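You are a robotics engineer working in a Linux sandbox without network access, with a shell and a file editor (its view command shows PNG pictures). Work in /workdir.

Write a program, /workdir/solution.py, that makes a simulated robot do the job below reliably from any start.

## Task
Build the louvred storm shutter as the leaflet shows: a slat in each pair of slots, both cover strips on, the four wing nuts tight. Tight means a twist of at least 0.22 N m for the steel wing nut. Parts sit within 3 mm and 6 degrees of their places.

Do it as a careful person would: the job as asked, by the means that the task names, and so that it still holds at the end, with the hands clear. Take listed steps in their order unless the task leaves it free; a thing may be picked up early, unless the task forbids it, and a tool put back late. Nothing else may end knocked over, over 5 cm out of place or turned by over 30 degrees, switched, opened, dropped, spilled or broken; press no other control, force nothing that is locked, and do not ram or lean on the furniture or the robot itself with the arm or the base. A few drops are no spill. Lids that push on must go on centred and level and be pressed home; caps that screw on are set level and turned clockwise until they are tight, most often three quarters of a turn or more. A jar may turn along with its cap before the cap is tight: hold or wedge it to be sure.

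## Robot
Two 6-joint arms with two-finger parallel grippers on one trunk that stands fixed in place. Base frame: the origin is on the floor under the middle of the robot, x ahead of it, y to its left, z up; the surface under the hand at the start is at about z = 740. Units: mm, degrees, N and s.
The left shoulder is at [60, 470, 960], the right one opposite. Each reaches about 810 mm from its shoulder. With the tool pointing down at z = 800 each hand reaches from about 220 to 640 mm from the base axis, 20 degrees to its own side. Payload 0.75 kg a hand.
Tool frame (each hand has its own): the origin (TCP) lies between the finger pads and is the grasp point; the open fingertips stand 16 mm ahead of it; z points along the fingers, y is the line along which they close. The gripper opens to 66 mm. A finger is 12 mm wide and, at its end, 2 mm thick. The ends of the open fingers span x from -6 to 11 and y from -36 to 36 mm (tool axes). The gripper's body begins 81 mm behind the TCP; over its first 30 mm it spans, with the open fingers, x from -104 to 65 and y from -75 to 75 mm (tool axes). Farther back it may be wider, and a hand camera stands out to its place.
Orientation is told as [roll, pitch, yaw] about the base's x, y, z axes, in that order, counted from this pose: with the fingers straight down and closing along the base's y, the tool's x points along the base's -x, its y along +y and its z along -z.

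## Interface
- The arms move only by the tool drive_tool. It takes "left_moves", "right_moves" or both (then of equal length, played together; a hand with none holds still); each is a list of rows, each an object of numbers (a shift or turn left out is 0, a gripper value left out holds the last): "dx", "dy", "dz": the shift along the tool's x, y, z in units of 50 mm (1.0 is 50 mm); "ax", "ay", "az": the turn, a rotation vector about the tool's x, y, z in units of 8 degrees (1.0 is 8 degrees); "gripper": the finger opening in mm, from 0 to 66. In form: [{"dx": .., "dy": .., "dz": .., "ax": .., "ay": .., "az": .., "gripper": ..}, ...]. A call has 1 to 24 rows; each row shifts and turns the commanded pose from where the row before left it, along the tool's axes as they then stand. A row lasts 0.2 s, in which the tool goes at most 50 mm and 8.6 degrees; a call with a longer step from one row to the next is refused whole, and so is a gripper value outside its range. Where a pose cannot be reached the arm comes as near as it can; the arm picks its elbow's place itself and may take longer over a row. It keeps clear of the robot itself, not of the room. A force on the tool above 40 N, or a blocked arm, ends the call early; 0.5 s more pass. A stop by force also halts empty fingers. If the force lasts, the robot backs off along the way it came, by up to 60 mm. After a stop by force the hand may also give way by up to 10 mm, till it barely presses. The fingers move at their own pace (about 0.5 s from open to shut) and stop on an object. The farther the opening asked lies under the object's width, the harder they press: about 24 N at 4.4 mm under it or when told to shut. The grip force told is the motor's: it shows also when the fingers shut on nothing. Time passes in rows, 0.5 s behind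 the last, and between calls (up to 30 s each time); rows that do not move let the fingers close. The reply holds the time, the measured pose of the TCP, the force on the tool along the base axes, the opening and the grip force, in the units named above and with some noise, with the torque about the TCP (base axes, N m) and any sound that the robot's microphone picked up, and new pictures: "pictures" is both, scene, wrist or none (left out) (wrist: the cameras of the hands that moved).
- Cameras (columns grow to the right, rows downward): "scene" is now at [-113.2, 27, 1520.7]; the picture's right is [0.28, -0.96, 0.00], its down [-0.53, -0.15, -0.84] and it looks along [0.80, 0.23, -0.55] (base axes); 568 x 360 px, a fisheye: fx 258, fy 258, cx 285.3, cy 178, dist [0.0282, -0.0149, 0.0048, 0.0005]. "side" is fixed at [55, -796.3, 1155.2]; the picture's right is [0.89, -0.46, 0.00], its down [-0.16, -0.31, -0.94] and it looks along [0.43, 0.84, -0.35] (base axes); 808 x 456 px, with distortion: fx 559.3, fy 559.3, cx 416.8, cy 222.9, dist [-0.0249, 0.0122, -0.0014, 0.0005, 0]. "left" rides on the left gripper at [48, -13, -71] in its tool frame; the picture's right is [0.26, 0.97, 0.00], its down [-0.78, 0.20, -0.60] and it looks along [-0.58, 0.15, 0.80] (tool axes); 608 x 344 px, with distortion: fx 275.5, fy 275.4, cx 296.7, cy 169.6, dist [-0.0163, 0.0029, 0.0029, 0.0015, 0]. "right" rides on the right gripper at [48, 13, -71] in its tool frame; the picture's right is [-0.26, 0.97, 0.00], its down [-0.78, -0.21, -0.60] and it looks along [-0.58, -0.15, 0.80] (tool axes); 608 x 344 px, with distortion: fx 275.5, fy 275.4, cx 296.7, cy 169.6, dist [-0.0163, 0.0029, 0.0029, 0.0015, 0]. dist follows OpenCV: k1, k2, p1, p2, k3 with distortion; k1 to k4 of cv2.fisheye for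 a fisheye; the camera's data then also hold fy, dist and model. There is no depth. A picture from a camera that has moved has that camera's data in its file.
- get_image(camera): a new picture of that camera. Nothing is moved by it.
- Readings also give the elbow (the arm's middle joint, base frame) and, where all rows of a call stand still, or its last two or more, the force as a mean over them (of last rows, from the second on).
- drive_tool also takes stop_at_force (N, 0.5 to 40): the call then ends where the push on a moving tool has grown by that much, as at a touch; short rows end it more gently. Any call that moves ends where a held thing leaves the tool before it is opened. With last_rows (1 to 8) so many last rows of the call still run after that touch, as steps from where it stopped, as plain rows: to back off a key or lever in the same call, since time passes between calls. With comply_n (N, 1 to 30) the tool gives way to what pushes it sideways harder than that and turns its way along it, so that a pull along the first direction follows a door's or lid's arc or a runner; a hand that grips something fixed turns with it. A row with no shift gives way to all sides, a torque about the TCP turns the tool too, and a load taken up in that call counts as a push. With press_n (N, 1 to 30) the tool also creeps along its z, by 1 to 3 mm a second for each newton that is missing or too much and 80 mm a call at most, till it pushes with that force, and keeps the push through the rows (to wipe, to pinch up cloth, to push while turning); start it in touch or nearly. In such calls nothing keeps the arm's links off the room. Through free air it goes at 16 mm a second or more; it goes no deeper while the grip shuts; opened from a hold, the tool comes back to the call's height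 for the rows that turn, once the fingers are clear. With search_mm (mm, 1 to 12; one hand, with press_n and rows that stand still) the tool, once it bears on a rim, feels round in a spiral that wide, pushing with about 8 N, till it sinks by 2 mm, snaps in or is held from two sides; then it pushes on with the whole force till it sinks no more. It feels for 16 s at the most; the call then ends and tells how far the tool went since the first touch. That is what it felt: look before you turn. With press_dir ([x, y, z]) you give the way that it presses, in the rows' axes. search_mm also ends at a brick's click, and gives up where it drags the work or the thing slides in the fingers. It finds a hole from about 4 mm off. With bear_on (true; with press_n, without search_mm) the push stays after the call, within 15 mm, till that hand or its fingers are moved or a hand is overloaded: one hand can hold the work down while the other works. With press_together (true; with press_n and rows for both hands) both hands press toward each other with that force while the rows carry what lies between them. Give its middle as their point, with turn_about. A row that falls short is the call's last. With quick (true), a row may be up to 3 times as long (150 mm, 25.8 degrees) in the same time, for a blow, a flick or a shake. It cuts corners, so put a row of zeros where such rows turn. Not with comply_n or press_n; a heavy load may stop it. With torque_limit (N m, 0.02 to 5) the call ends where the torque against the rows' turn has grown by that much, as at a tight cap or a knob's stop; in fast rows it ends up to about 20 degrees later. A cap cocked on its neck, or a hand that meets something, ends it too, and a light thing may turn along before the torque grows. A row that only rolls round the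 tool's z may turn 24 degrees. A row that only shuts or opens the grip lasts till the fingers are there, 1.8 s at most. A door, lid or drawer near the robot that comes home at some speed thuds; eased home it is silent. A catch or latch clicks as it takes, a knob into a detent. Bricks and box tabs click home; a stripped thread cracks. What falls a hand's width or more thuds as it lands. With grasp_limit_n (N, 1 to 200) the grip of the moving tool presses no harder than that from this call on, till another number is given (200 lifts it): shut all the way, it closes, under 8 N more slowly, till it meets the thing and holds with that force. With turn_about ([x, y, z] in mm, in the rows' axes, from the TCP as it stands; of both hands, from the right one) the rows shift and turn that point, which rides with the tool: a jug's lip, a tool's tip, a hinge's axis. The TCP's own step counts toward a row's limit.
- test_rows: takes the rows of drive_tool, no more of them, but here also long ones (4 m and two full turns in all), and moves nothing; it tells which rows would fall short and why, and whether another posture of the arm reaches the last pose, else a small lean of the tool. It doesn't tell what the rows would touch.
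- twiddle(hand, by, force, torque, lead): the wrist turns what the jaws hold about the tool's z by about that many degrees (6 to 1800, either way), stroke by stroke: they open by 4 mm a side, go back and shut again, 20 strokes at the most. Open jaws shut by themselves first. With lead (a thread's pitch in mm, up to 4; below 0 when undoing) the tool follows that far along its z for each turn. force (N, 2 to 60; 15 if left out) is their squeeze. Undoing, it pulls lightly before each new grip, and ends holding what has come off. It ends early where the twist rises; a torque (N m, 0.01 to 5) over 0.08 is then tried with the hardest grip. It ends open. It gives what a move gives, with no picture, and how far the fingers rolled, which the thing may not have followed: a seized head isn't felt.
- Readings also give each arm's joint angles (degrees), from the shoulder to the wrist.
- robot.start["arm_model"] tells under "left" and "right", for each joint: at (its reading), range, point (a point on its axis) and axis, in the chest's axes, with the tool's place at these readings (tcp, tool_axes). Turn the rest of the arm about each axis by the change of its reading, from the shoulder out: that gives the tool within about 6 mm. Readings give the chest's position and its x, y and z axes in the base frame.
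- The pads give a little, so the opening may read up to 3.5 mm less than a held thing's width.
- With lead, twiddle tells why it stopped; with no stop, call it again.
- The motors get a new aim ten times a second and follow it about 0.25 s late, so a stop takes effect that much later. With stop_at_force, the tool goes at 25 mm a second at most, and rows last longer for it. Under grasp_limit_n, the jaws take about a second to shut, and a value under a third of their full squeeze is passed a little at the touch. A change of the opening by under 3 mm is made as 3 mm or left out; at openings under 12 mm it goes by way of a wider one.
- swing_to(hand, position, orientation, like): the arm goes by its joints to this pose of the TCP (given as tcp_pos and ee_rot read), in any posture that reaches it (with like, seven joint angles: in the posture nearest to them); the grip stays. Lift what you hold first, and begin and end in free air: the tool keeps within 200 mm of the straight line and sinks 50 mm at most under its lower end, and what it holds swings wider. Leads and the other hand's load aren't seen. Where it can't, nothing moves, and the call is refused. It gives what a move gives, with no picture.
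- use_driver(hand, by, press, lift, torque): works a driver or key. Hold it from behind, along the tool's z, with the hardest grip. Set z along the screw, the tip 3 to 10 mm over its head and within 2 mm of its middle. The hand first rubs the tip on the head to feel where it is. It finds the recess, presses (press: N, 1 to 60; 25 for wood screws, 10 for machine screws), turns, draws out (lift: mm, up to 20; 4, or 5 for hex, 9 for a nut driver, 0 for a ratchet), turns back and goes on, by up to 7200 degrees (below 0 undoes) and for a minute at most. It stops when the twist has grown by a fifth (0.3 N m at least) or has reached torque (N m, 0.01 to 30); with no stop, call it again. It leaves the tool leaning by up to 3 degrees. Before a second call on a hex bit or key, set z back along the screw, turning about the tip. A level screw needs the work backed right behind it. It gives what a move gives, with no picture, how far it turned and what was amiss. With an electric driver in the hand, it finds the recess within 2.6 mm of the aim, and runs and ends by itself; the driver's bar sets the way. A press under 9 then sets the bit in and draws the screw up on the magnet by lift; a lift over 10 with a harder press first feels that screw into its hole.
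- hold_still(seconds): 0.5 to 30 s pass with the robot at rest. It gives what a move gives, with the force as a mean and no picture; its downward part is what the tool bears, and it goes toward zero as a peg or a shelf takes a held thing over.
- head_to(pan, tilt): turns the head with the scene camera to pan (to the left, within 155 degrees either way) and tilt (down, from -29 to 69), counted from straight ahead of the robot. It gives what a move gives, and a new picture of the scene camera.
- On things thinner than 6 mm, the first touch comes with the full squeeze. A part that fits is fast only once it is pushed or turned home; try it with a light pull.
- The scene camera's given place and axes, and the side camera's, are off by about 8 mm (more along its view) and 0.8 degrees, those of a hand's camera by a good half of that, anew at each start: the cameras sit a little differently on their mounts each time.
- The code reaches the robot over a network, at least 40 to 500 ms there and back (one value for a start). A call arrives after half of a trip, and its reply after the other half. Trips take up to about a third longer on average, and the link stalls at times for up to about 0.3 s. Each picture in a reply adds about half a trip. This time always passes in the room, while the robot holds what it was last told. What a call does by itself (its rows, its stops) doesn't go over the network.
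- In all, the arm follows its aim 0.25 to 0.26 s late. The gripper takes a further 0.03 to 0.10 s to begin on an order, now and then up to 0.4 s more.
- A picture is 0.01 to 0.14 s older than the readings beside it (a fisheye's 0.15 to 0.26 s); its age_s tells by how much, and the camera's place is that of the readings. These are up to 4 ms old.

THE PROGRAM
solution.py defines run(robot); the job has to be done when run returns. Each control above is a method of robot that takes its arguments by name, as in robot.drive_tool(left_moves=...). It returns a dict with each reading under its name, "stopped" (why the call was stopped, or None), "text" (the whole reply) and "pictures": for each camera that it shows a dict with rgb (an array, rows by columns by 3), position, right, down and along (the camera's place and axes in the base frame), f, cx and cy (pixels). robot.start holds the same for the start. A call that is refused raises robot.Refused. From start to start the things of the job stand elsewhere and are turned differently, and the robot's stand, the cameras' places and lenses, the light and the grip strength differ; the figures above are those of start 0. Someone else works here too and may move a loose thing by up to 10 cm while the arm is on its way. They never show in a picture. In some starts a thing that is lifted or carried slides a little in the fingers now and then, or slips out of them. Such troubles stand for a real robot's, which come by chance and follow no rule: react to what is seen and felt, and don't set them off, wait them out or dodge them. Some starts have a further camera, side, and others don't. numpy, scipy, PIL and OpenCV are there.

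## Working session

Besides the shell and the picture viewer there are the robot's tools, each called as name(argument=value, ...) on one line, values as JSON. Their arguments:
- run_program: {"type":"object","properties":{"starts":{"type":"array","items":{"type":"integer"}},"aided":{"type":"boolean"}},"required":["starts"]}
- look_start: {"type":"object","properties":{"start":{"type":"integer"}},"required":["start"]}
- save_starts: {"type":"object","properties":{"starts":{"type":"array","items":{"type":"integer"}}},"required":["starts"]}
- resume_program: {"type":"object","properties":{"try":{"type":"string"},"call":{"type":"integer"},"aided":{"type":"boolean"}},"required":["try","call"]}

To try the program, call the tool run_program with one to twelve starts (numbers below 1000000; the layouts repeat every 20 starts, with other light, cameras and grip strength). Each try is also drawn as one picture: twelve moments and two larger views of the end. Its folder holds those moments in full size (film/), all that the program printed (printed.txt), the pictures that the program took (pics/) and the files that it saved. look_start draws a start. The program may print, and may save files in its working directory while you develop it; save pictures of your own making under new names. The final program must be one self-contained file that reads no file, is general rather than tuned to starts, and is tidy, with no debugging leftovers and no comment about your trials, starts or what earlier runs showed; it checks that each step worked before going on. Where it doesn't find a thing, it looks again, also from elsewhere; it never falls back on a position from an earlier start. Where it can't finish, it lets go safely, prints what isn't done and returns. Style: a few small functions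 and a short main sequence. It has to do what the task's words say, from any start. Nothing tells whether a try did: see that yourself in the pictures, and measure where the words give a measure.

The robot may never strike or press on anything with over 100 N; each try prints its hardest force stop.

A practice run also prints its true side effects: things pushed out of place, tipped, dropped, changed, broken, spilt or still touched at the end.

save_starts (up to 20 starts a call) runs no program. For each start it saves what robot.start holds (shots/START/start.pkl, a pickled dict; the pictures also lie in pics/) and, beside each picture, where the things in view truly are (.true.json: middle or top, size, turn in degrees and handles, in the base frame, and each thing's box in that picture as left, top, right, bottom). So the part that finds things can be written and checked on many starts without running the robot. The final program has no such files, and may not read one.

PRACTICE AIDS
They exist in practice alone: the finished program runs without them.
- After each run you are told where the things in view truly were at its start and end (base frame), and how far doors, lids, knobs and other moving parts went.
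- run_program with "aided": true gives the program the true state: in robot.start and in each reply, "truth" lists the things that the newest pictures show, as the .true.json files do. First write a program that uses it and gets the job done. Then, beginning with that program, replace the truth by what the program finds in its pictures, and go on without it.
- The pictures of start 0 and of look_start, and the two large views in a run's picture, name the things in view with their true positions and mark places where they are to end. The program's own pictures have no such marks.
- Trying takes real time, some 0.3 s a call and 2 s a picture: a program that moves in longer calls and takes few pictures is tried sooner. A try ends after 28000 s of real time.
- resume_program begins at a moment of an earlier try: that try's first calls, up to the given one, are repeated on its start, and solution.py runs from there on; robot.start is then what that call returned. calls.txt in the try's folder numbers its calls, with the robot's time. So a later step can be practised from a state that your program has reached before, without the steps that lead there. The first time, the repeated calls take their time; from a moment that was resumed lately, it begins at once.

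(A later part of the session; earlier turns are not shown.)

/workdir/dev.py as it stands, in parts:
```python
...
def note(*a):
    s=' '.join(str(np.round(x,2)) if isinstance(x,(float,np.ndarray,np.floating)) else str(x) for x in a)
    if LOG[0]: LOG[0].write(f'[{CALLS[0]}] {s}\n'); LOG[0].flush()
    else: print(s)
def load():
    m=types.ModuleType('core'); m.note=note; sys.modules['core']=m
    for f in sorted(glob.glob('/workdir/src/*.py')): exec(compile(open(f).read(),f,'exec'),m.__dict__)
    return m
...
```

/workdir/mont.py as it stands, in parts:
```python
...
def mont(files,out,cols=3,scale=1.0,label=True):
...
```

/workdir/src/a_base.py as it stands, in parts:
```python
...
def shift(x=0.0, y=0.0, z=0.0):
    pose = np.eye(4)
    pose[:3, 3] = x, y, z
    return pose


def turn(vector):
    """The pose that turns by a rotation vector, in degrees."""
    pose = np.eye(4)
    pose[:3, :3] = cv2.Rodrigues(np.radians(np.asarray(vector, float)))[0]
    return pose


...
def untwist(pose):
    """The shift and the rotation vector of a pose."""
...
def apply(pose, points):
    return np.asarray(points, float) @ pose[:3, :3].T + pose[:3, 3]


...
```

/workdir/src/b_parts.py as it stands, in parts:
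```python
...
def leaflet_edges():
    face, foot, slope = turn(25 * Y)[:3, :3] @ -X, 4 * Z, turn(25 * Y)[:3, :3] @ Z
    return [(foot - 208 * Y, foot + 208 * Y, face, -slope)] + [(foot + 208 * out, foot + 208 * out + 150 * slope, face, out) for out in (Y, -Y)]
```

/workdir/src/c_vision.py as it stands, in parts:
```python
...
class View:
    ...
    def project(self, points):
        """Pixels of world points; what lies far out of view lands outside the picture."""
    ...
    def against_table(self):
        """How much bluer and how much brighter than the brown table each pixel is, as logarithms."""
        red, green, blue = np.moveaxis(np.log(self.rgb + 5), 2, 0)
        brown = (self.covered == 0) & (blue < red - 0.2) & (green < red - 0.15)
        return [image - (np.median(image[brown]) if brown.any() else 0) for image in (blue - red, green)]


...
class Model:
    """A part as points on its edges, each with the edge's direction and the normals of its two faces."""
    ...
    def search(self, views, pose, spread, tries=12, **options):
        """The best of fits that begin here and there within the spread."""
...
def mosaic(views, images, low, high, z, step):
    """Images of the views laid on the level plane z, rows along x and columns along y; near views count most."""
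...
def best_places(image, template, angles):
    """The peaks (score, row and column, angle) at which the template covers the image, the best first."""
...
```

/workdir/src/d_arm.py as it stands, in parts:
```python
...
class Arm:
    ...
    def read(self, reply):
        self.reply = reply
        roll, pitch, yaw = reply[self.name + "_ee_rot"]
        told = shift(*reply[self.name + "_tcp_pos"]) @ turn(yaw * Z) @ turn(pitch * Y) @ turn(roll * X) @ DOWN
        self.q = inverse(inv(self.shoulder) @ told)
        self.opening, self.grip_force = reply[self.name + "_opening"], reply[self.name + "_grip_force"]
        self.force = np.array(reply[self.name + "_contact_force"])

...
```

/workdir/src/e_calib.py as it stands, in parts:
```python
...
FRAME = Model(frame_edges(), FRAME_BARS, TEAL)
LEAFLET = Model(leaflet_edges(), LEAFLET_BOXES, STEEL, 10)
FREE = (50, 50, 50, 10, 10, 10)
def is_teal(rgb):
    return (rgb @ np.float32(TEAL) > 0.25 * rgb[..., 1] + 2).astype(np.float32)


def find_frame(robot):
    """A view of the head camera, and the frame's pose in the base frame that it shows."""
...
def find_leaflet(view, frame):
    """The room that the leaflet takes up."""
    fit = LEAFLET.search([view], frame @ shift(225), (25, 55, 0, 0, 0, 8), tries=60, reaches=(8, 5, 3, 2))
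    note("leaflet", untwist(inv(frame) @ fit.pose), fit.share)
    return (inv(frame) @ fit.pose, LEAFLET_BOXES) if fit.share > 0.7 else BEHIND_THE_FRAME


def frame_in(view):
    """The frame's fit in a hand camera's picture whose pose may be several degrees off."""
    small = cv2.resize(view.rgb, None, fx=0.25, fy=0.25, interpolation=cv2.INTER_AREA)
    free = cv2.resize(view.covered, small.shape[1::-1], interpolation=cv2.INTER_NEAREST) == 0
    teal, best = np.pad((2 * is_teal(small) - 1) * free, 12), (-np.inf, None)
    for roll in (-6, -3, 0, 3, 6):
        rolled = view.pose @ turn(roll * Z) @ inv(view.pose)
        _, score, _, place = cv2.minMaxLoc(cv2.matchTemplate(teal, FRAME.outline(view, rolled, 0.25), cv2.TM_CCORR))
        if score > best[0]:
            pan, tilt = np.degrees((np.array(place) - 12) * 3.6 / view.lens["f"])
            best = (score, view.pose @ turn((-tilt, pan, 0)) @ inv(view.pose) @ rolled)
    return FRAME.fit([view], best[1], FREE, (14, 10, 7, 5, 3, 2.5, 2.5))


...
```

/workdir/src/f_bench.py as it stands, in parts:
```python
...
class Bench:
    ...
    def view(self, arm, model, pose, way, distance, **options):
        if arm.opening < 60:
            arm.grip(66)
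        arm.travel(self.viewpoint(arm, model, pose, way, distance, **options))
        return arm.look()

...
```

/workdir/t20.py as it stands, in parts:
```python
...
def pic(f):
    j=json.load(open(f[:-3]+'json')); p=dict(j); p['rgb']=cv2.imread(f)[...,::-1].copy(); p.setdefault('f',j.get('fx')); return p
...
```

```bash
cd /workdir && cat src/f_bench.py src/z_main.py dev.py solution.py t20.py t17.py truth.py mont.py
```

```text
# ---------------------------------------------------------------- the kinds of part, and the ways to hold them


class Grip:
    """The tool's pose on a part, which it reaches along the part's z, and the width that the fingers meet."""

    def __init__(self, pose, width, spare, cost):
        self.pose, self.width, self.opening, self.cost = pose, width, width + spare, cost


class Kind(Model):
    """A kind of part; each of its rests is a pose in which it may lie, with the height at which it shows."""

    def __init__(self, name, edges, boxes, colour, step, grips, rests):
        super().__init__(edges, boxes, colour, step)
        self.name, self.rests, self.cloud = name, rests, cloud(boxes)
        roomy = [grip for grip in grips if gap(apply(grip.pose, BODY_POINTS), [(np.eye(4), boxes)]) > 6]
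        self.grips = sorted(roomy, key=lambda grip: grip.cost)


def leaning_grips(place, offsets, leans, width, spare, cost=0):
    """Grips whose fingertips end at the level of place, moved along its x and leaning about its y."""
    return [Grip(place @ shift(offset, 0, 5 * abs(np.sin(np.radians(lean)))) @ turn(flip * Z) @ turn(lean * Y) @ FINGERTIP, width, spare,
                 cost + abs(offset) / 25 + abs(lean) / 12 + (lean < 0))
            for offset in offsets for lean in leans for flip in (0, 180)]


def both_ways(*values):
    return [0, *values, *(-value for value in values)]


SLAT = Kind("slat", slat_edges(), [((-99, -3.5, -24), (99, 3.5, 24))], WHITE, 3,
            leaning_grips(shift(z=7), both_ways(20, 40, 60, 75), both_ways(10, 20, 30, 38), 7, 10), [(shift(z=32), 56)])
STRIP = Kind("cover strip", strip_edges(), [((-184, -18, 0), (184, 18, 12))], YELLOW, 4,
             leaning_grips(shift(z=2.5), both_ways(25, 50, 75), both_ways(12, 24, 33, 41), 36, 12), [(shift(), 12)])
NUT = Kind("wing nut", nut_edges(), NUT_BOXES, STEEL, 2,
           [grip for skew in both_ways(12) for grip in leaning_grips(turn(skew * Z) @ shift(z=2), [0], both_ways(*range(7, 43, 7)), 17, 12, abs(skew) / 6)]
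           + leaning_grips(turn(90 * Z) @ shift(z=7), [0], both_ways(14, 28, 42), 38, 12, 5), [(shift(), 13)])


class Part:
    def __init__(self, kind, pose):
        self.kind, self.pose = kind, pose


# ---------------------------------------------------------------- the bench


def stencil(kind, rest, step):
    """A part seen from above, with a border that counts against it."""
    corners = [apply(rest, box)[:, :2] for box in kind.boxes]
    cells = grid(*np.outer((-1, 1), (np.abs(corners).max((0, 1)) // step + 5) * step), step)
    shape = np.any([((cells >= box.min(0)) & (cells <= box.max(0))).all(1) for box in corners], 0)
    shape = shape.reshape(len(set(cells[:, 0])), -1).astype(np.float32)
    border = cv2.dilate(shape, np.ones((9, 9))) - cv2.dilate(shape, np.ones((3, 3)))
    return shape - border * shape.sum() / border.sum() * (2.5 if kind is NUT else 1)


def colour_of(kind, view):
    """How much each pixel looks like this kind of part."""
    blue, bright = view.against_table()
    grey = (blue > 0.22) & (blue < 1.1)
    looks = {SLAT: grey * np.exp(bright).clip(0, 2.2) / 2, STRIP: blue < -0.45, NUT: grey & (bright > -0.4)}[kind]
    return (looks * (view.covered == 0)).astype(np.float32)


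class Bench:
    """The arms, the frame, the loose parts and those that are built in."""

    def __init__(self, robot):
        self.arms = self.left, self.right = Arm(robot, "left"), Arm(robot, "right")
        self.left.other, self.right.other = self.right, self.left
        self.frame, self.loose, self.built = np.eye(4), [], []

    def things(self, but=None):
        """All that is known to lie on the table."""
        parts = [(part.pose, part.kind.boxes) for part in self.loose if part is not but]
        return parts + [(self.frame @ part.pose, part.kind.boxes) for part in self.built if part is not but] + [(self.frame, FRAME_BARS)]

    def suits(self, arm, pose, opening, but=None):
        """Whether the arm reaches this pose and the hand has room there; the fingertips need less of it."""
        if arm.slack(pose) < 1.5:
            return False
        studs = [((x - 9, y - 9, 0), (x + 9, y + 9, STUD_TOP)) for x, y in STUDS]
        things = self.things(but) + [arm.leaflet, (arm.base, STAND)]
        body, fingers = apply(pose, BODY_POINTS), apply(pose, finger_points(round(opening)))
        return (body[:, 2].min() > 10 and fingers[:, 2].min() > 0.5
                and gap(body, things + [(self.frame, studs)]) > 8 and gap(fingers, things) > 1)

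    def viewpoint(self, arm, model, pose, way, distance, screens=(), seed=0):
        """A pose of the tool from which its camera, coming about from this way, sees as much of a part as can be."""
        random, lens = np.random.default_rng(seed), View(arm.robot.start["pictures"][arm.name], None)
        ends = apply(pose, model.points[model.crosswise])
        ends, found = ends[::len(ends) // 40 + 1], []
        for _ in range(900):
            out = unit(unit(np.array(way, float)) + random.normal(0, 0.35, 3))
            far = distance * random.uniform(1, 1.5)
            lens.pose = (shift(*(ends.mean(0) + far * out)) @ turn(heading(out) * Z) @ turn(np.degrees(np.arccos(out[2])) * Y) @ DOWN
                         @ turn(random.uniform(-180, 180) * Z) @ turn((random.uniform(-22, 5), 0, 0)))
            tool = lens.pose @ inv(arm.mount)
            if arm.slack(tool) > 4:
                seen = lens.inside(lens.project(ends), 25)
                for at, boxes in [(tool, finger_boxes(60)), *screens]:
                    seen &= ~hidden(apply(inv(at), lens.pose[:3, 3]), apply(inv(at), ends), boxes)
                effort = abs(arm.joints_for(tool) - arm.q).max() / 1500 + far / distance / 5 + norm(out - unit(np.array(way, float))) / 5
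                found.append((seen.mean() - effort, tool))
        things = arm.tall_things() if arm.other.load else [arm.leaflet, (arm.base, STAND)]
        for _, tool in sorted(found, key=lambda item: -item[0]):
            points = arm.points(tool)
            if points[:, 2].min() > 30 and gap(points, things + self.things()) > 30:
                return tool
        raise Failed(f"the {arm.name} hand finds no place to look from")

    def view(self, arm, model, pose, way, distance, **options):
        if arm.opening < 60:
            arm.grip(66)
        arm.travel(self.viewpoint(arm, model, pose, way, distance, **options))
        return arm.look()

    def nearer_arm(self, pose):
        return min(self.arms, key=lambda arm: norm(arm.base[:2, 3] - pose[:2, 3]))

    def sweep(self):
        """Pictures of the whole table."""
        views = []
        for arm in self.arms:
            for out, pitch, headings in ((290, 25, range(-85, 36, 30)), (470, 12, range(24, -73, -24))):
                for angle in headings:
                    place = shift(*arm.base[:2, 3], 250) @ turn(angle * arm.side * Z) @ shift(out)
                    arm.travel(place @ turn(pitch * Y) @ DOWN)
                    views.append(arm.look())
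        return views

    def detect(self, views, kind):
        """The parts of this kind that the pictures show, the surest first."""
        low, high, step = np.array([max(self.left.base[0, 3] + 100, -290), -650]), (400, 630), 2
        colours, found = [colour_of(kind, view) for view in views], []
        taken = self.things() + [self.left.leaflet]
        for rest, height in kind.rests:
            peaks = best_places(mosaic(views, colours, low, high, height, step), stencil(kind, rest, step), range(-90, 90, 15 if kind is NUT else 2))
            peaks = [(score, shift(*(low + step * cell)) @ turn(yaw * Z) @ rest) for score, cell, yaw in peaks if score > 0.15]
            for score, pose in [peak for peak in peaks if gap(peak[1][None, :3, 3], taken) > 5][:20]:
                near = sorted(views, key=lambda view: (not view.shows(pose[:3, 3]), norm(view.pose[:3, 3] - pose[:3, 3])))[:4]
                fit = kind.fit(near, pose, (9, 9, 0, 0, 0, 8), (5, 3, 2.5, 2), self.things(), about=inv(rest))
                note("peak", kind.name, score, untwist(fit.pose), fit.hits, fit.share)
                found.append((score * fit.share, fit.pose))
        parts = []
        for sureness, pose in sorted(found, key=lambda item: -item[0]):
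            if sureness > 0.15 and all(norm(pose[:3, 3] - part.pose[:3, 3]) > 15 for part in parts):
                parts.append(Part(kind, pose))
        return parts

    def survey(self):
        views, self.loose = self.sweep(), []
        for kind in (SLAT, STRIP, NUT):
            self.loose += self.detect(views, kind)


def prepare(bench, robot):
    """Finds the frame, and then where the hands truly are."""
    for arm in bench.arms:
        arm.follow([arm.rest_posture], gripper=66)
    view, frame = find_frame(robot)
    leaflet = find_leaflet(view, frame)
    for arm in bench.arms:
        arm.base, arm.leaflet = inv(frame) @ arm.shoulder, leaflet
    for arm in bench.arms:
        calibrate(arm)
"""Development helpers: joins the source parts, logs, checkpoints."""
import glob, pickle, sys, os, types, numpy as np
np.set_printoptions(suppress=True, linewidth=170, precision=2)
LOG=[None]; CALLS=[0]
def note(*a):
    s=' '.join(str(np.round(x,2)) if isinstance(x,(float,np.ndarray,np.floating)) else str(x) for x in a)
    if LOG[0]: LOG[0].write(f'[{CALLS[0]}] {s}\n'); LOG[0].flush()
    else: print(s)
def load():
    m=types.ModuleType('core'); m.note=note; sys.modules['core']=m
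    for f in sorted(glob.glob('/workdir/src/*.py')): exec(compile(open(f).read(),f,'exec'),m.__dict__)
    return m
class Spy:
    def __init__(s,robot,calls=0):
        s._r=robot; s.start=robot.start; s.Refused=robot.Refused; CALLS[0]=calls; LOG[0]=open('log.txt','w'); s.last=robot.start
    def __getattr__(s,n):
        def f(**k):
            CALLS[0]+=1; r=getattr(s._r,n)(**k)
            if 'left_tcp_pos' in r: s.last=r
            if r.get('stopped'): note('STOP',n,r['stopped'])
            if 'sound' in r or 'heard' in r: note('SOUND',r.get('sound'),r.get('heard'))
            return r
        return f
    def __getstate__(s): return {}
    def __setstate__(s,d): pass
def save(name,obj):
    pickle.dump((CALLS[0],obj),open(name+'.pkl','wb')); note('checkpoint',name,CALLS[0])
def restore(path): return pickle.load(open(path,'rb'))
import sys,pickle; sys.path.insert(0,'/workdir')
import dev; from dev import note
c=dev.load(); from core import *
def run(robot):
    robot=dev.Spy(robot,0); b=Bench(robot)
    prepare(b,robot)
    dev.save('calib',b)
    views=b.sweep()
    dev.save('swept',b); pickle.dump([(v.lens,v.pose) for v in views],open('views.pkl','wb'))
import dev,pickle,json,glob,sys,time; c=dev.load(); from core import *
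from mont import mont
def pic(f):
    j=json.load(open(f[:-3]+'json')); p=dict(j); p['rgb']=cv2.imread(f)[...,::-1].copy(); p.setdefault('f',j.get('fx')); return p
ims=[]
if __name__=='__main__':
  for d in sys.argv[1:]:
    p=pic(sorted(glob.glob(d+'/pics/*scene.png'))[-1])
    class R:
        def head_to(pan,tilt): return {'pictures':{'scene':p}}
    v,F=find_frame(R); t=time.time(); L,_=find_leaflet(v,F); 
    im=cv2.resize(p['rgb'][...,::-1],None,fx=2,fy=2)
    for u in v.project(apply(F@L,LEAFLET.points)): cv2.circle(im,tuple((2*u+.5).astype(int)),1,(0,0,255),-1)
    ims.append(im[60:460,300:840])
  mont(ims,'v/a.png',4)
import time,sys,glob,re
import dev,pickle; c=dev.load(); from core import *
from truth import truth
from mont import mont
verbose='-v' in sys.argv
peaks=[]
c.note=lambda *a: peaks.append(a)
ims=[]
for d in [a for a in sys.argv[1:] if a[0]!='-']:
    st=int(re.search(r'start(\d+)',d).group(1)); n,b=dev.restore(d+'/swept.pkl'); views=[View(*v) for v in pickle.load(open(d+'/views.pkl','rb'))]
    T=truth(st); out=[]
    for a in b.arms: a.leaflet=BEHIND_THE_FRAME
    peaks.clear(); lf=b.detect(views,LEAFLET); print('   ',[(round(p[2],2),p[3].round()[[0,1,5]].tolist(),round(p[5],2)) for p in peaks[:3]])
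    if lf: b.left.leaflet=(lf[0].pose,LEAFLET_BOXES)
    for k in(SLAT,STRIP,NUT):
        t=time.time(); peaks.clear(); ps=b.detect(views,k); b.loose+=ps; tt=[x for x in T if k.name.split()[-1] in x[0] and 'holder' not in x[0]]
        errs=[min((norm(x[1][:2]-p.pose[:2,3]),abs(wrap(heading(p.pose[:3,0])-x[2],180))) for x in tt) for p in ps]
        good=[p for p in peaks if min(norm(x[1][:2]-p[3][:2]) for x in tt)<4]; bad=[p for p in peaks if min(norm(x[1][:2]-p[3][:2]) for x in tt)>=4]
        out.append(f"{k.name[-4:]} {len(ps)}/{len(tt)} err {np.max(errs,0).round(1) if errs else ''} good>={min([p[2]*p[5] for p in good],default=0):.2f} bad<={max([p[2]*p[5] for p in bad],default=0):.2f} {time.time()-t:.0f}s")
        if verbose:
            for p in peaks: dev.note(*p)
    print(st,' | '.join(out))
import json,glob,numpy as np
def truth(start):
    th={}
    for f in glob.glob(f'/workdir/shots/{start%20}/pics/*.true.json'):
        for t in json.load(open(f))['things']: th[(t['name'],tuple(t['centre']))]=t
    F=[t for t in th.values() if 'frame' in t['name']][0]['centre']
    return [(t['name'],np.array(t['centre'])-[F[0],F[1],740],t['yaw']+(90 if 'louvre' in t['name'] else 0)) for t in th.values()]
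import sys,cv2,numpy as np,os
def mont(files,out,cols=3,scale=1.0,label=True):
    ims=[]
    for f in files:
        im=cv2.imread(f) if isinstance(f,str) else f
        if scale!=1: im=cv2.resize(im,None,fx=scale,fy=scale,interpolation=cv2.INTER_CUBIC if scale>1 else cv2.INTER_AREA)
        im=np.ascontiguousarray(im)
        if label and isinstance(f,str): cv2.putText(im,os.path.basename(f)[:-4],(4,14),0,0.5,(0,0,255),1)
        ims.append(im)
    H=max(i.shape[0] for i in ims);W=max(i.shape[1] for i in ims)
    rows=(len(ims)+cols-1)//cols
    M=np.zeros((rows*H,cols*W,3),np.uint8)
    for k,i in enumerate(ims): M[k//cols*H:k//cols*H+i.shape[0],k%cols*W:k%cols*W+i.shape[1]]=i
    cv2.imwrite(out,M)
if __name__=='__main__':
    mont(sys.argv[4:],sys.argv[1],int(sys.argv[2]),float(sys.argv[3]))
```

```bash
cd /workdir && export OMP_NUM_THREADS=1 OPENBLAS_NUM_THREADS=1 && python - <<'E'
import re
s=open('src/e_calib.py').read()
s=s.replace("LEAFLET = Model(leaflet_edges(), LEAFLET_BOXES, STEEL, 10)","LEAFLET = Model(leaflet_edges(), [((20, -200, 0), (200, 200, 5))], STEEL, 10)")
open('src/e_calib.py','w').write(s)
E
time python t20.py runs/011_start{0,2,4,18}; ls runs | tail -20; cat ls_starts.py | head -20
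```

```text
leaflet [237.32 -74.57   0.     0.     0.     3.46] 0.72
leaflet [232.62  63.39   0.     0.    -0.    -4.95] 1.0
leaflet [214.08  42.38   0.     0.     0.     5.96] 0.79
leaflet [196.52  57.84  -0.    -0.     0.    14.5 ] 1.0
002_start19
003_start4
004_start4
005_start0
005_start4
006_start4
007_start4
008_start4
009_start4
010_start4
011_start0
011_start18
011_start2
011_start4
import pickle, json, glob, numpy as np, cv2
for i in range(20):
    s=pickle.load(open(f'shots/{i}/start.pkl','rb'))
    th={}
    for f in glob.glob(f'shots/{i}/pics/*.true.json'):
        for t in json.load(open(f))['things']:
            th[(t['name'],tuple(t['centre']))]=t
    print('---',i,list(s['pictures']),s['left_tcp_pos'],s['right_tcp_pos'],s['head pan, tilt'],s['chest position'])
    sl=[t for t in th.values() if 'louvre' in t['name']]
    print('  slats',len(sl),sl[0]['size'],sl[0]['yaw'],sl[0]['foot_top_z'])
    for t in th.values():
        if 'louvre' not in t['name']: print('  ',t['name'],t['centre'],t['size'],t['yaw'],t['tilt'])
real	0m1.735s
user	0m1.684s
sys	0m0.048s
```

View /workdir/v/a.png

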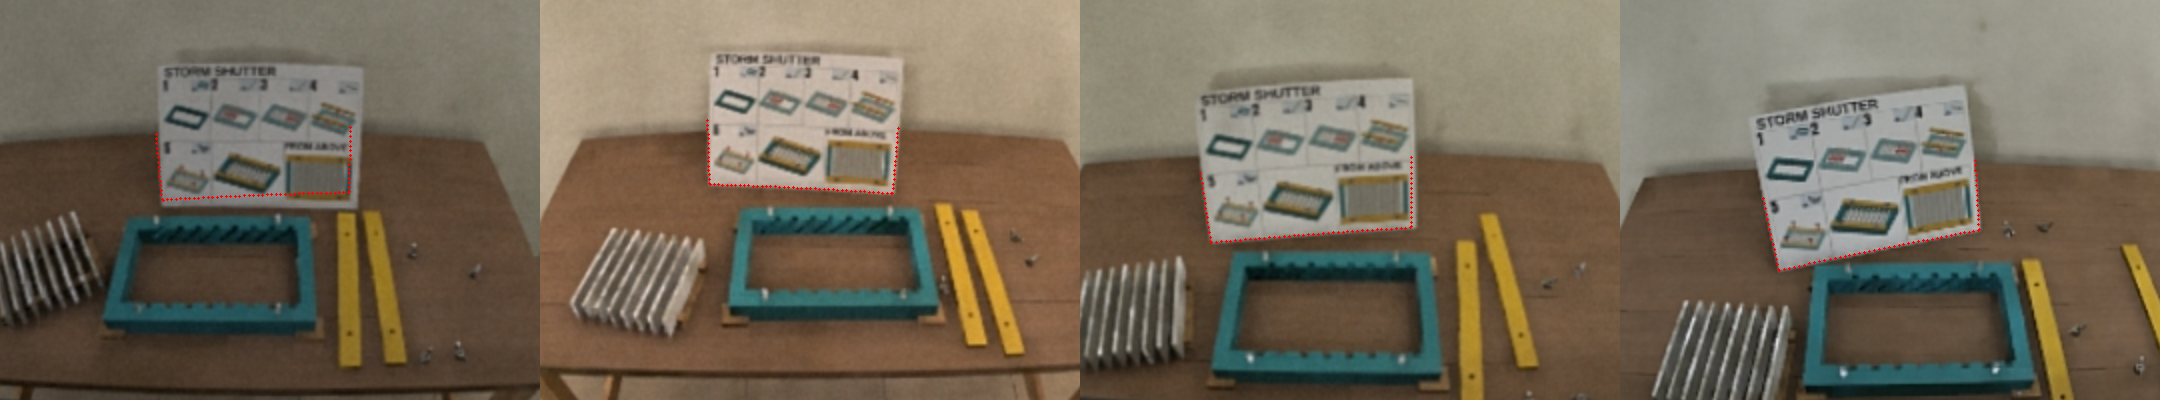

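```bash
cd /workdir && export OMP_NUM_THREADS=1 OPENBLAS_NUM_THREADS=1 && cat > t21.py <<'E'
import dev,pickle,json,glob,sys,time; c=dev.load(); from core import *
from mont import mont
from t20 import pic
ims=[]
P=[pickle.load(open(f'shots/{i}/start.pkl','rb'))['pictures']['scene'] for i in range(20)]+[pic(sorted(glob.glob(f'runs/011_start{k}/pics/*scene.png'))[-1]) for k in (0,2,4,18)]
for p in P:
    class R:
        def head_to(pan,tilt): return {'pictures':{'scene':p}}
    v,F=find_frame(R); t=time.time(); L,_=find_leaflet(v,F); 
    im=cv2.resize(p['rgb'][...,::-1],None,fx=1.5,fy=1.5)
    U=v.project(apply(F@L,LEAFLET.points))
    for u in U: cv2.circle(im,tuple((1.5*u+.25).astype(int)),1,(0,0,255),-1)
    m=(1.5*U.mean(0)).astype(int); ims.append(cv2.getRectSubPix(im,(260,160),(float(m[0]),float(m[1]-10))))
mont(ims,'v/a.png',6)
E
python - <<'E'
s=open('/workdir/src/e_calib.py').read()
s=s.replace('''    fit = LEAFLET.search([view], frame @ shift(225), (25, 55, 0, 0, 0, 8), tries=60, reaches=(8, 5, 3, 2))
''','''    low, step = frame[:2, 3] + (140, -400), 4
    pale = mosaic([view], [view.against_table()[0] > 0.22], low, low + (200, 800), TABLE, step)
    foot = np.pad(np.ones((3, 416 // step), np.float32), ((3, 0), (4, 4)), constant_values=-1)
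    _, middle, yaw = best_places(pale, foot, range(-24, 25, 2))[0]
    fit = LEAFLET.search([view], shift(*(low + step * middle), TABLE) @ turn(yaw * Z), (8, 8, 0, 0, 0, 2), reaches=(4, 3, 2))
''')
open('/workdir/src/e_calib.py','w').write(s)
E
time python t21.py | awk '{printf "%s; ", $0} END {print ""}' | sed 's/leaflet//g; s/  */ /g'
```

```text
 [136.47 174.43 -0. -0. 0. -2.02] 0.51; [143.27 25.79 -0. -0. 0. 1.56] 0.48; [135.58 -15.13 0. -0. -0. 0.39] 0.62; [122.72 4.35 0. -0. -0. -0.19] 0.38; [128.78 -1.64 -0. -0. 0. 0.13] 0.49; [127.3 90.03 -0. -0. 0. 0.56] 0.53; [128.83 171.52 0. 0. -0. -0.72] 0.51; [140.7 1.45 -0. 0. 0. 0.63] 0.54; [136.89 -2.21 -0. -0. 0. 2.09] 0.48; [137.36 4.16 -0. -0. 0. 1.1 ] 0.47; [138.32 -5.28 -0. -0. 0. -0.66] 0.39; [138.96 -27.81 -0. 0. 0. 1.72] 0.7; [126.74 -4.3 0. 0. -0. 0.45] 0.58; [122.76 -15.74 0. -0. -0. 0.07] 0.48; [141.83 14.1 -0. 0. 0. 0.09] 0.43; [123.91 -8.43 -0. -0. 0. -0.1 ] 0.44; [128.73 4.11 -0. 0. 0. -0.05] 0.54; [123.36 5.14 0. 0. -0. 0.44] 0.42; [120.35 -3.91 0. 0. -0. 0.13] 0.52; [142. -10.67 -0. -0. 0. 1.58] 0.73; [137.69 7.78 -0. -0. 0. 1.37] 0.39; [134.28 -7.9 0. -0. -0. 1.09] 0.47; [130.15 4.15 -0. -0. 0. 0.43] 0.56; [121.53 -12.03 0. -0. -0. -0.27] 0.39; 
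real	0m6.463s
user	0m6.345s
sys	0m0.123s
```

View /workdir/v/a.png

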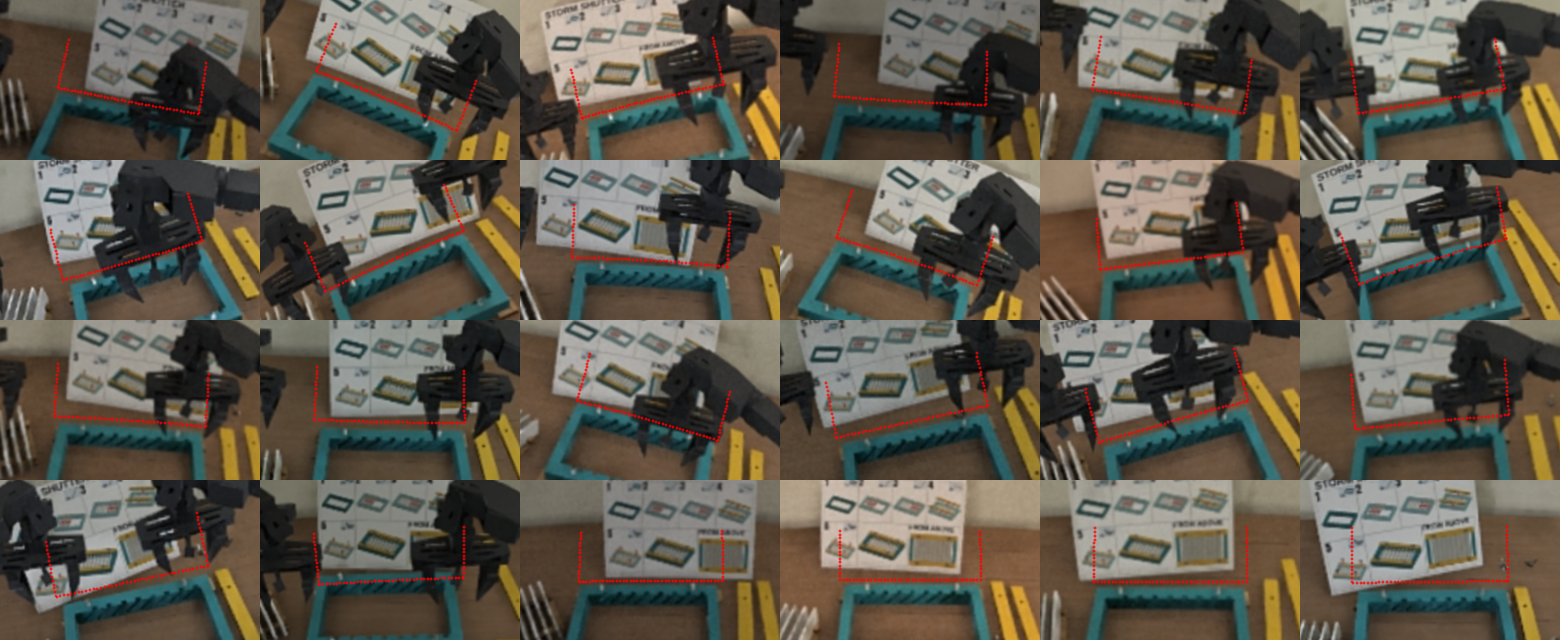

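```bash
cd /workdir && export OMP_NUM_THREADS=1 OPENBLAS_NUM_THREADS=1 && python - <<'E'
s=open('/workdir/src/e_calib.py').read()
s=s.replace('''[view.against_table()[0] > 0.22], low, low + (200, 800), TABLE, step)''','''[np.sign(view.against_table()[0] - 0.2) * (1 - is_teal(view.rgb))], low, low + (200, 800), TABLE, step)''')
open('/workdir/src/e_calib.py','w').write(s)
E
time python t21.py | awk '{printf "%s; ", $0} END {print ""}' | sed 's/leaflet//g; s/  */ /g; s/-*0\. //g'
```

```text
 [189.19 -72.3 -5.66] 0.9; [224.95 50.68 0.9 ] 1.0; [231.79 62.3 -5.72] 1.0; [ 220.57 -107.44 -10.49] 1.0; [215.21 43.75 6.29] 0.98; [209.15 22.98 -2.44] 0.82; [235.07 25.64 -8.77] 1.0; [224.15 -67.09 -1.14] 0.92; [225.39 185.99 -9.32] 0.81; [221.48 -63.81 -5.54] 0.97; [235. 114.76 2.46] 0.47; [192.19 -41.11 2.75] 0.79; [230.97 -18.21 -8.5 ] 1.0; [213.42 -15.18 3.58] 0.64; [212.26 110.8 5.42] 0.57; [248.36 29.31 4.57] 0.89; [235.18 63.97 -3.84] 1.0; [217.2 50.06 3.76] 0.46; [195.4 58.14 14.27] 0.98; [186.36 -16.76 -9.05] 0.67; [210.6 -70.24 -4.7 ] 0.63; [232.74 63.35 -4.94] 1.0; [214.01 42.15 6.04] 0.79; [196.5 57.72 14.6 ] 1.0; 
real	0m5.825s
user	0m5.717s
sys	0m0.104s
```

View /workdir/v/a.png

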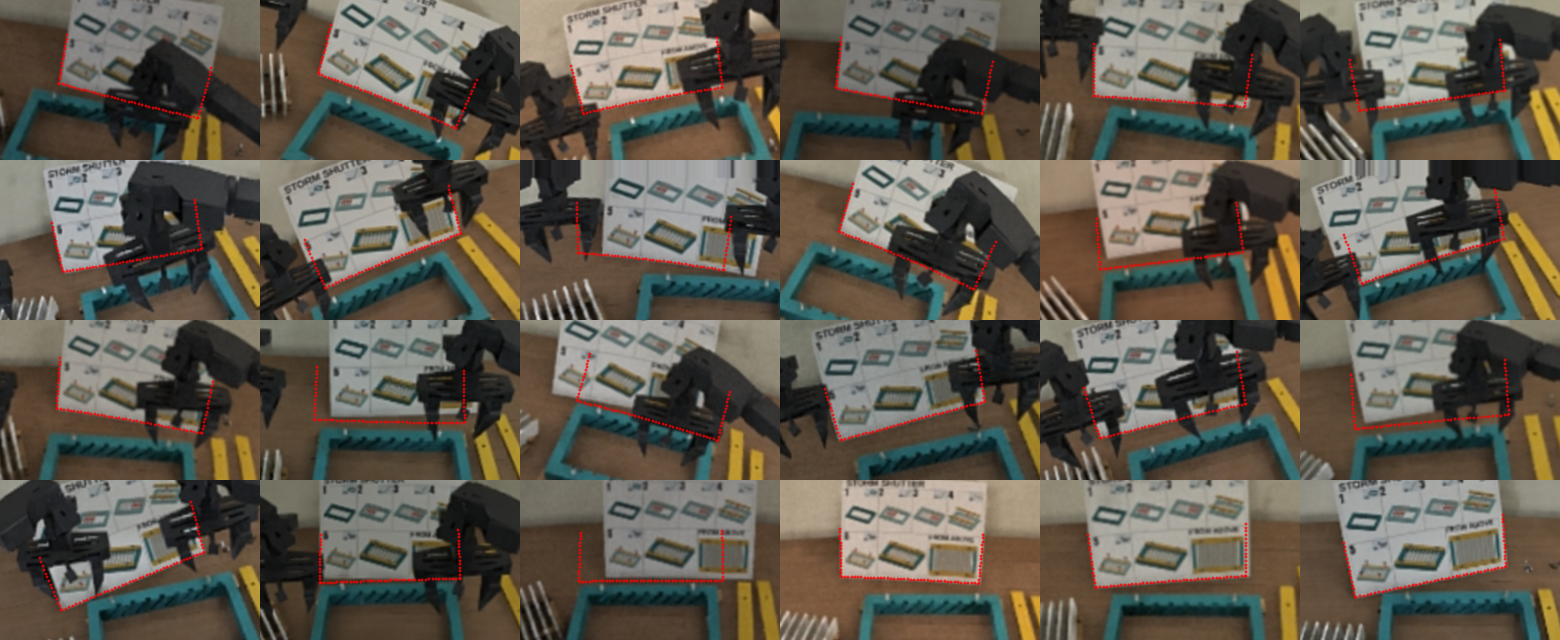

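```bash
cd /workdir && export OMP_NUM_THREADS=1 OPENBLAS_NUM_THREADS=1 && python - <<'E'
s=open('/workdir/src/e_calib.py').read()
a=s.index("    _, middle, yaw = best_places(pale"); b=s.index("def frame_in")
s=s[:a]+'''    score, middle, yaw = best_places(pale, foot, range(-24, 25))[0]
    pose = inv(frame) @ shift(*(low + step * middle), TABLE) @ turn(yaw * Z)
    note("leaflet", untwist(pose)[[0, 1, 5]], score)
    return (pose, LEAFLET_BOXES) if score > 1.4 else BEHIND_THE_FRAME


'''+s[b:]
open('/workdir/src/e_calib.py','w').write(s)
E
time python t21.py | awk '{printf "%s; ", $0} END {print ""}' | sed 's/leaflet//g; s/  */ /g; s/-*0\. //g'
```

```text
 [192.39 -62.81 -4.64] 0.58; [223.96 56.17 1.04] 1.46; [236.23 46.85 -6.28] 1.06; [ 218.63 -106.84 -10.74] 0.7; [211.43 46.65 5.72] 1.28; [207.68 23.06 -3.16] 0.89; [240.32 50.49 -7.36] 0.55; [224.11 -75.67 -0.92] 1.59; [223.55 185.5 -8.61] 1.42; [227.94 9.56 -6.61] 0.76; [240.95 101.77 2.47] 0.92; [171.97 -36.14 -1.05] 0.52; [232.1 -4.16 -8.05] 1.32; [212.06 -15.24 2.21] 1.29; [208.82 146.84 4.68] 0.81; [248.34 29.25 4.36] 1.47; [235.83 68.59 -3.86] 0.89; [215.55 49.99 3.53] 0.89; [196.64 53.7 14.33] 1.17; [180.14 -14.31 -9.46] 0.51; [208.35 -66.93 -3.71] 1.04; [236.3 62.87 -5.27] 1.7; [211.68 41.64 5.44] 1.72; [196.8 53.12 14.16] 1.49; 
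real	0m6.297s
user	0m6.212s
sys	0m0.087s
```

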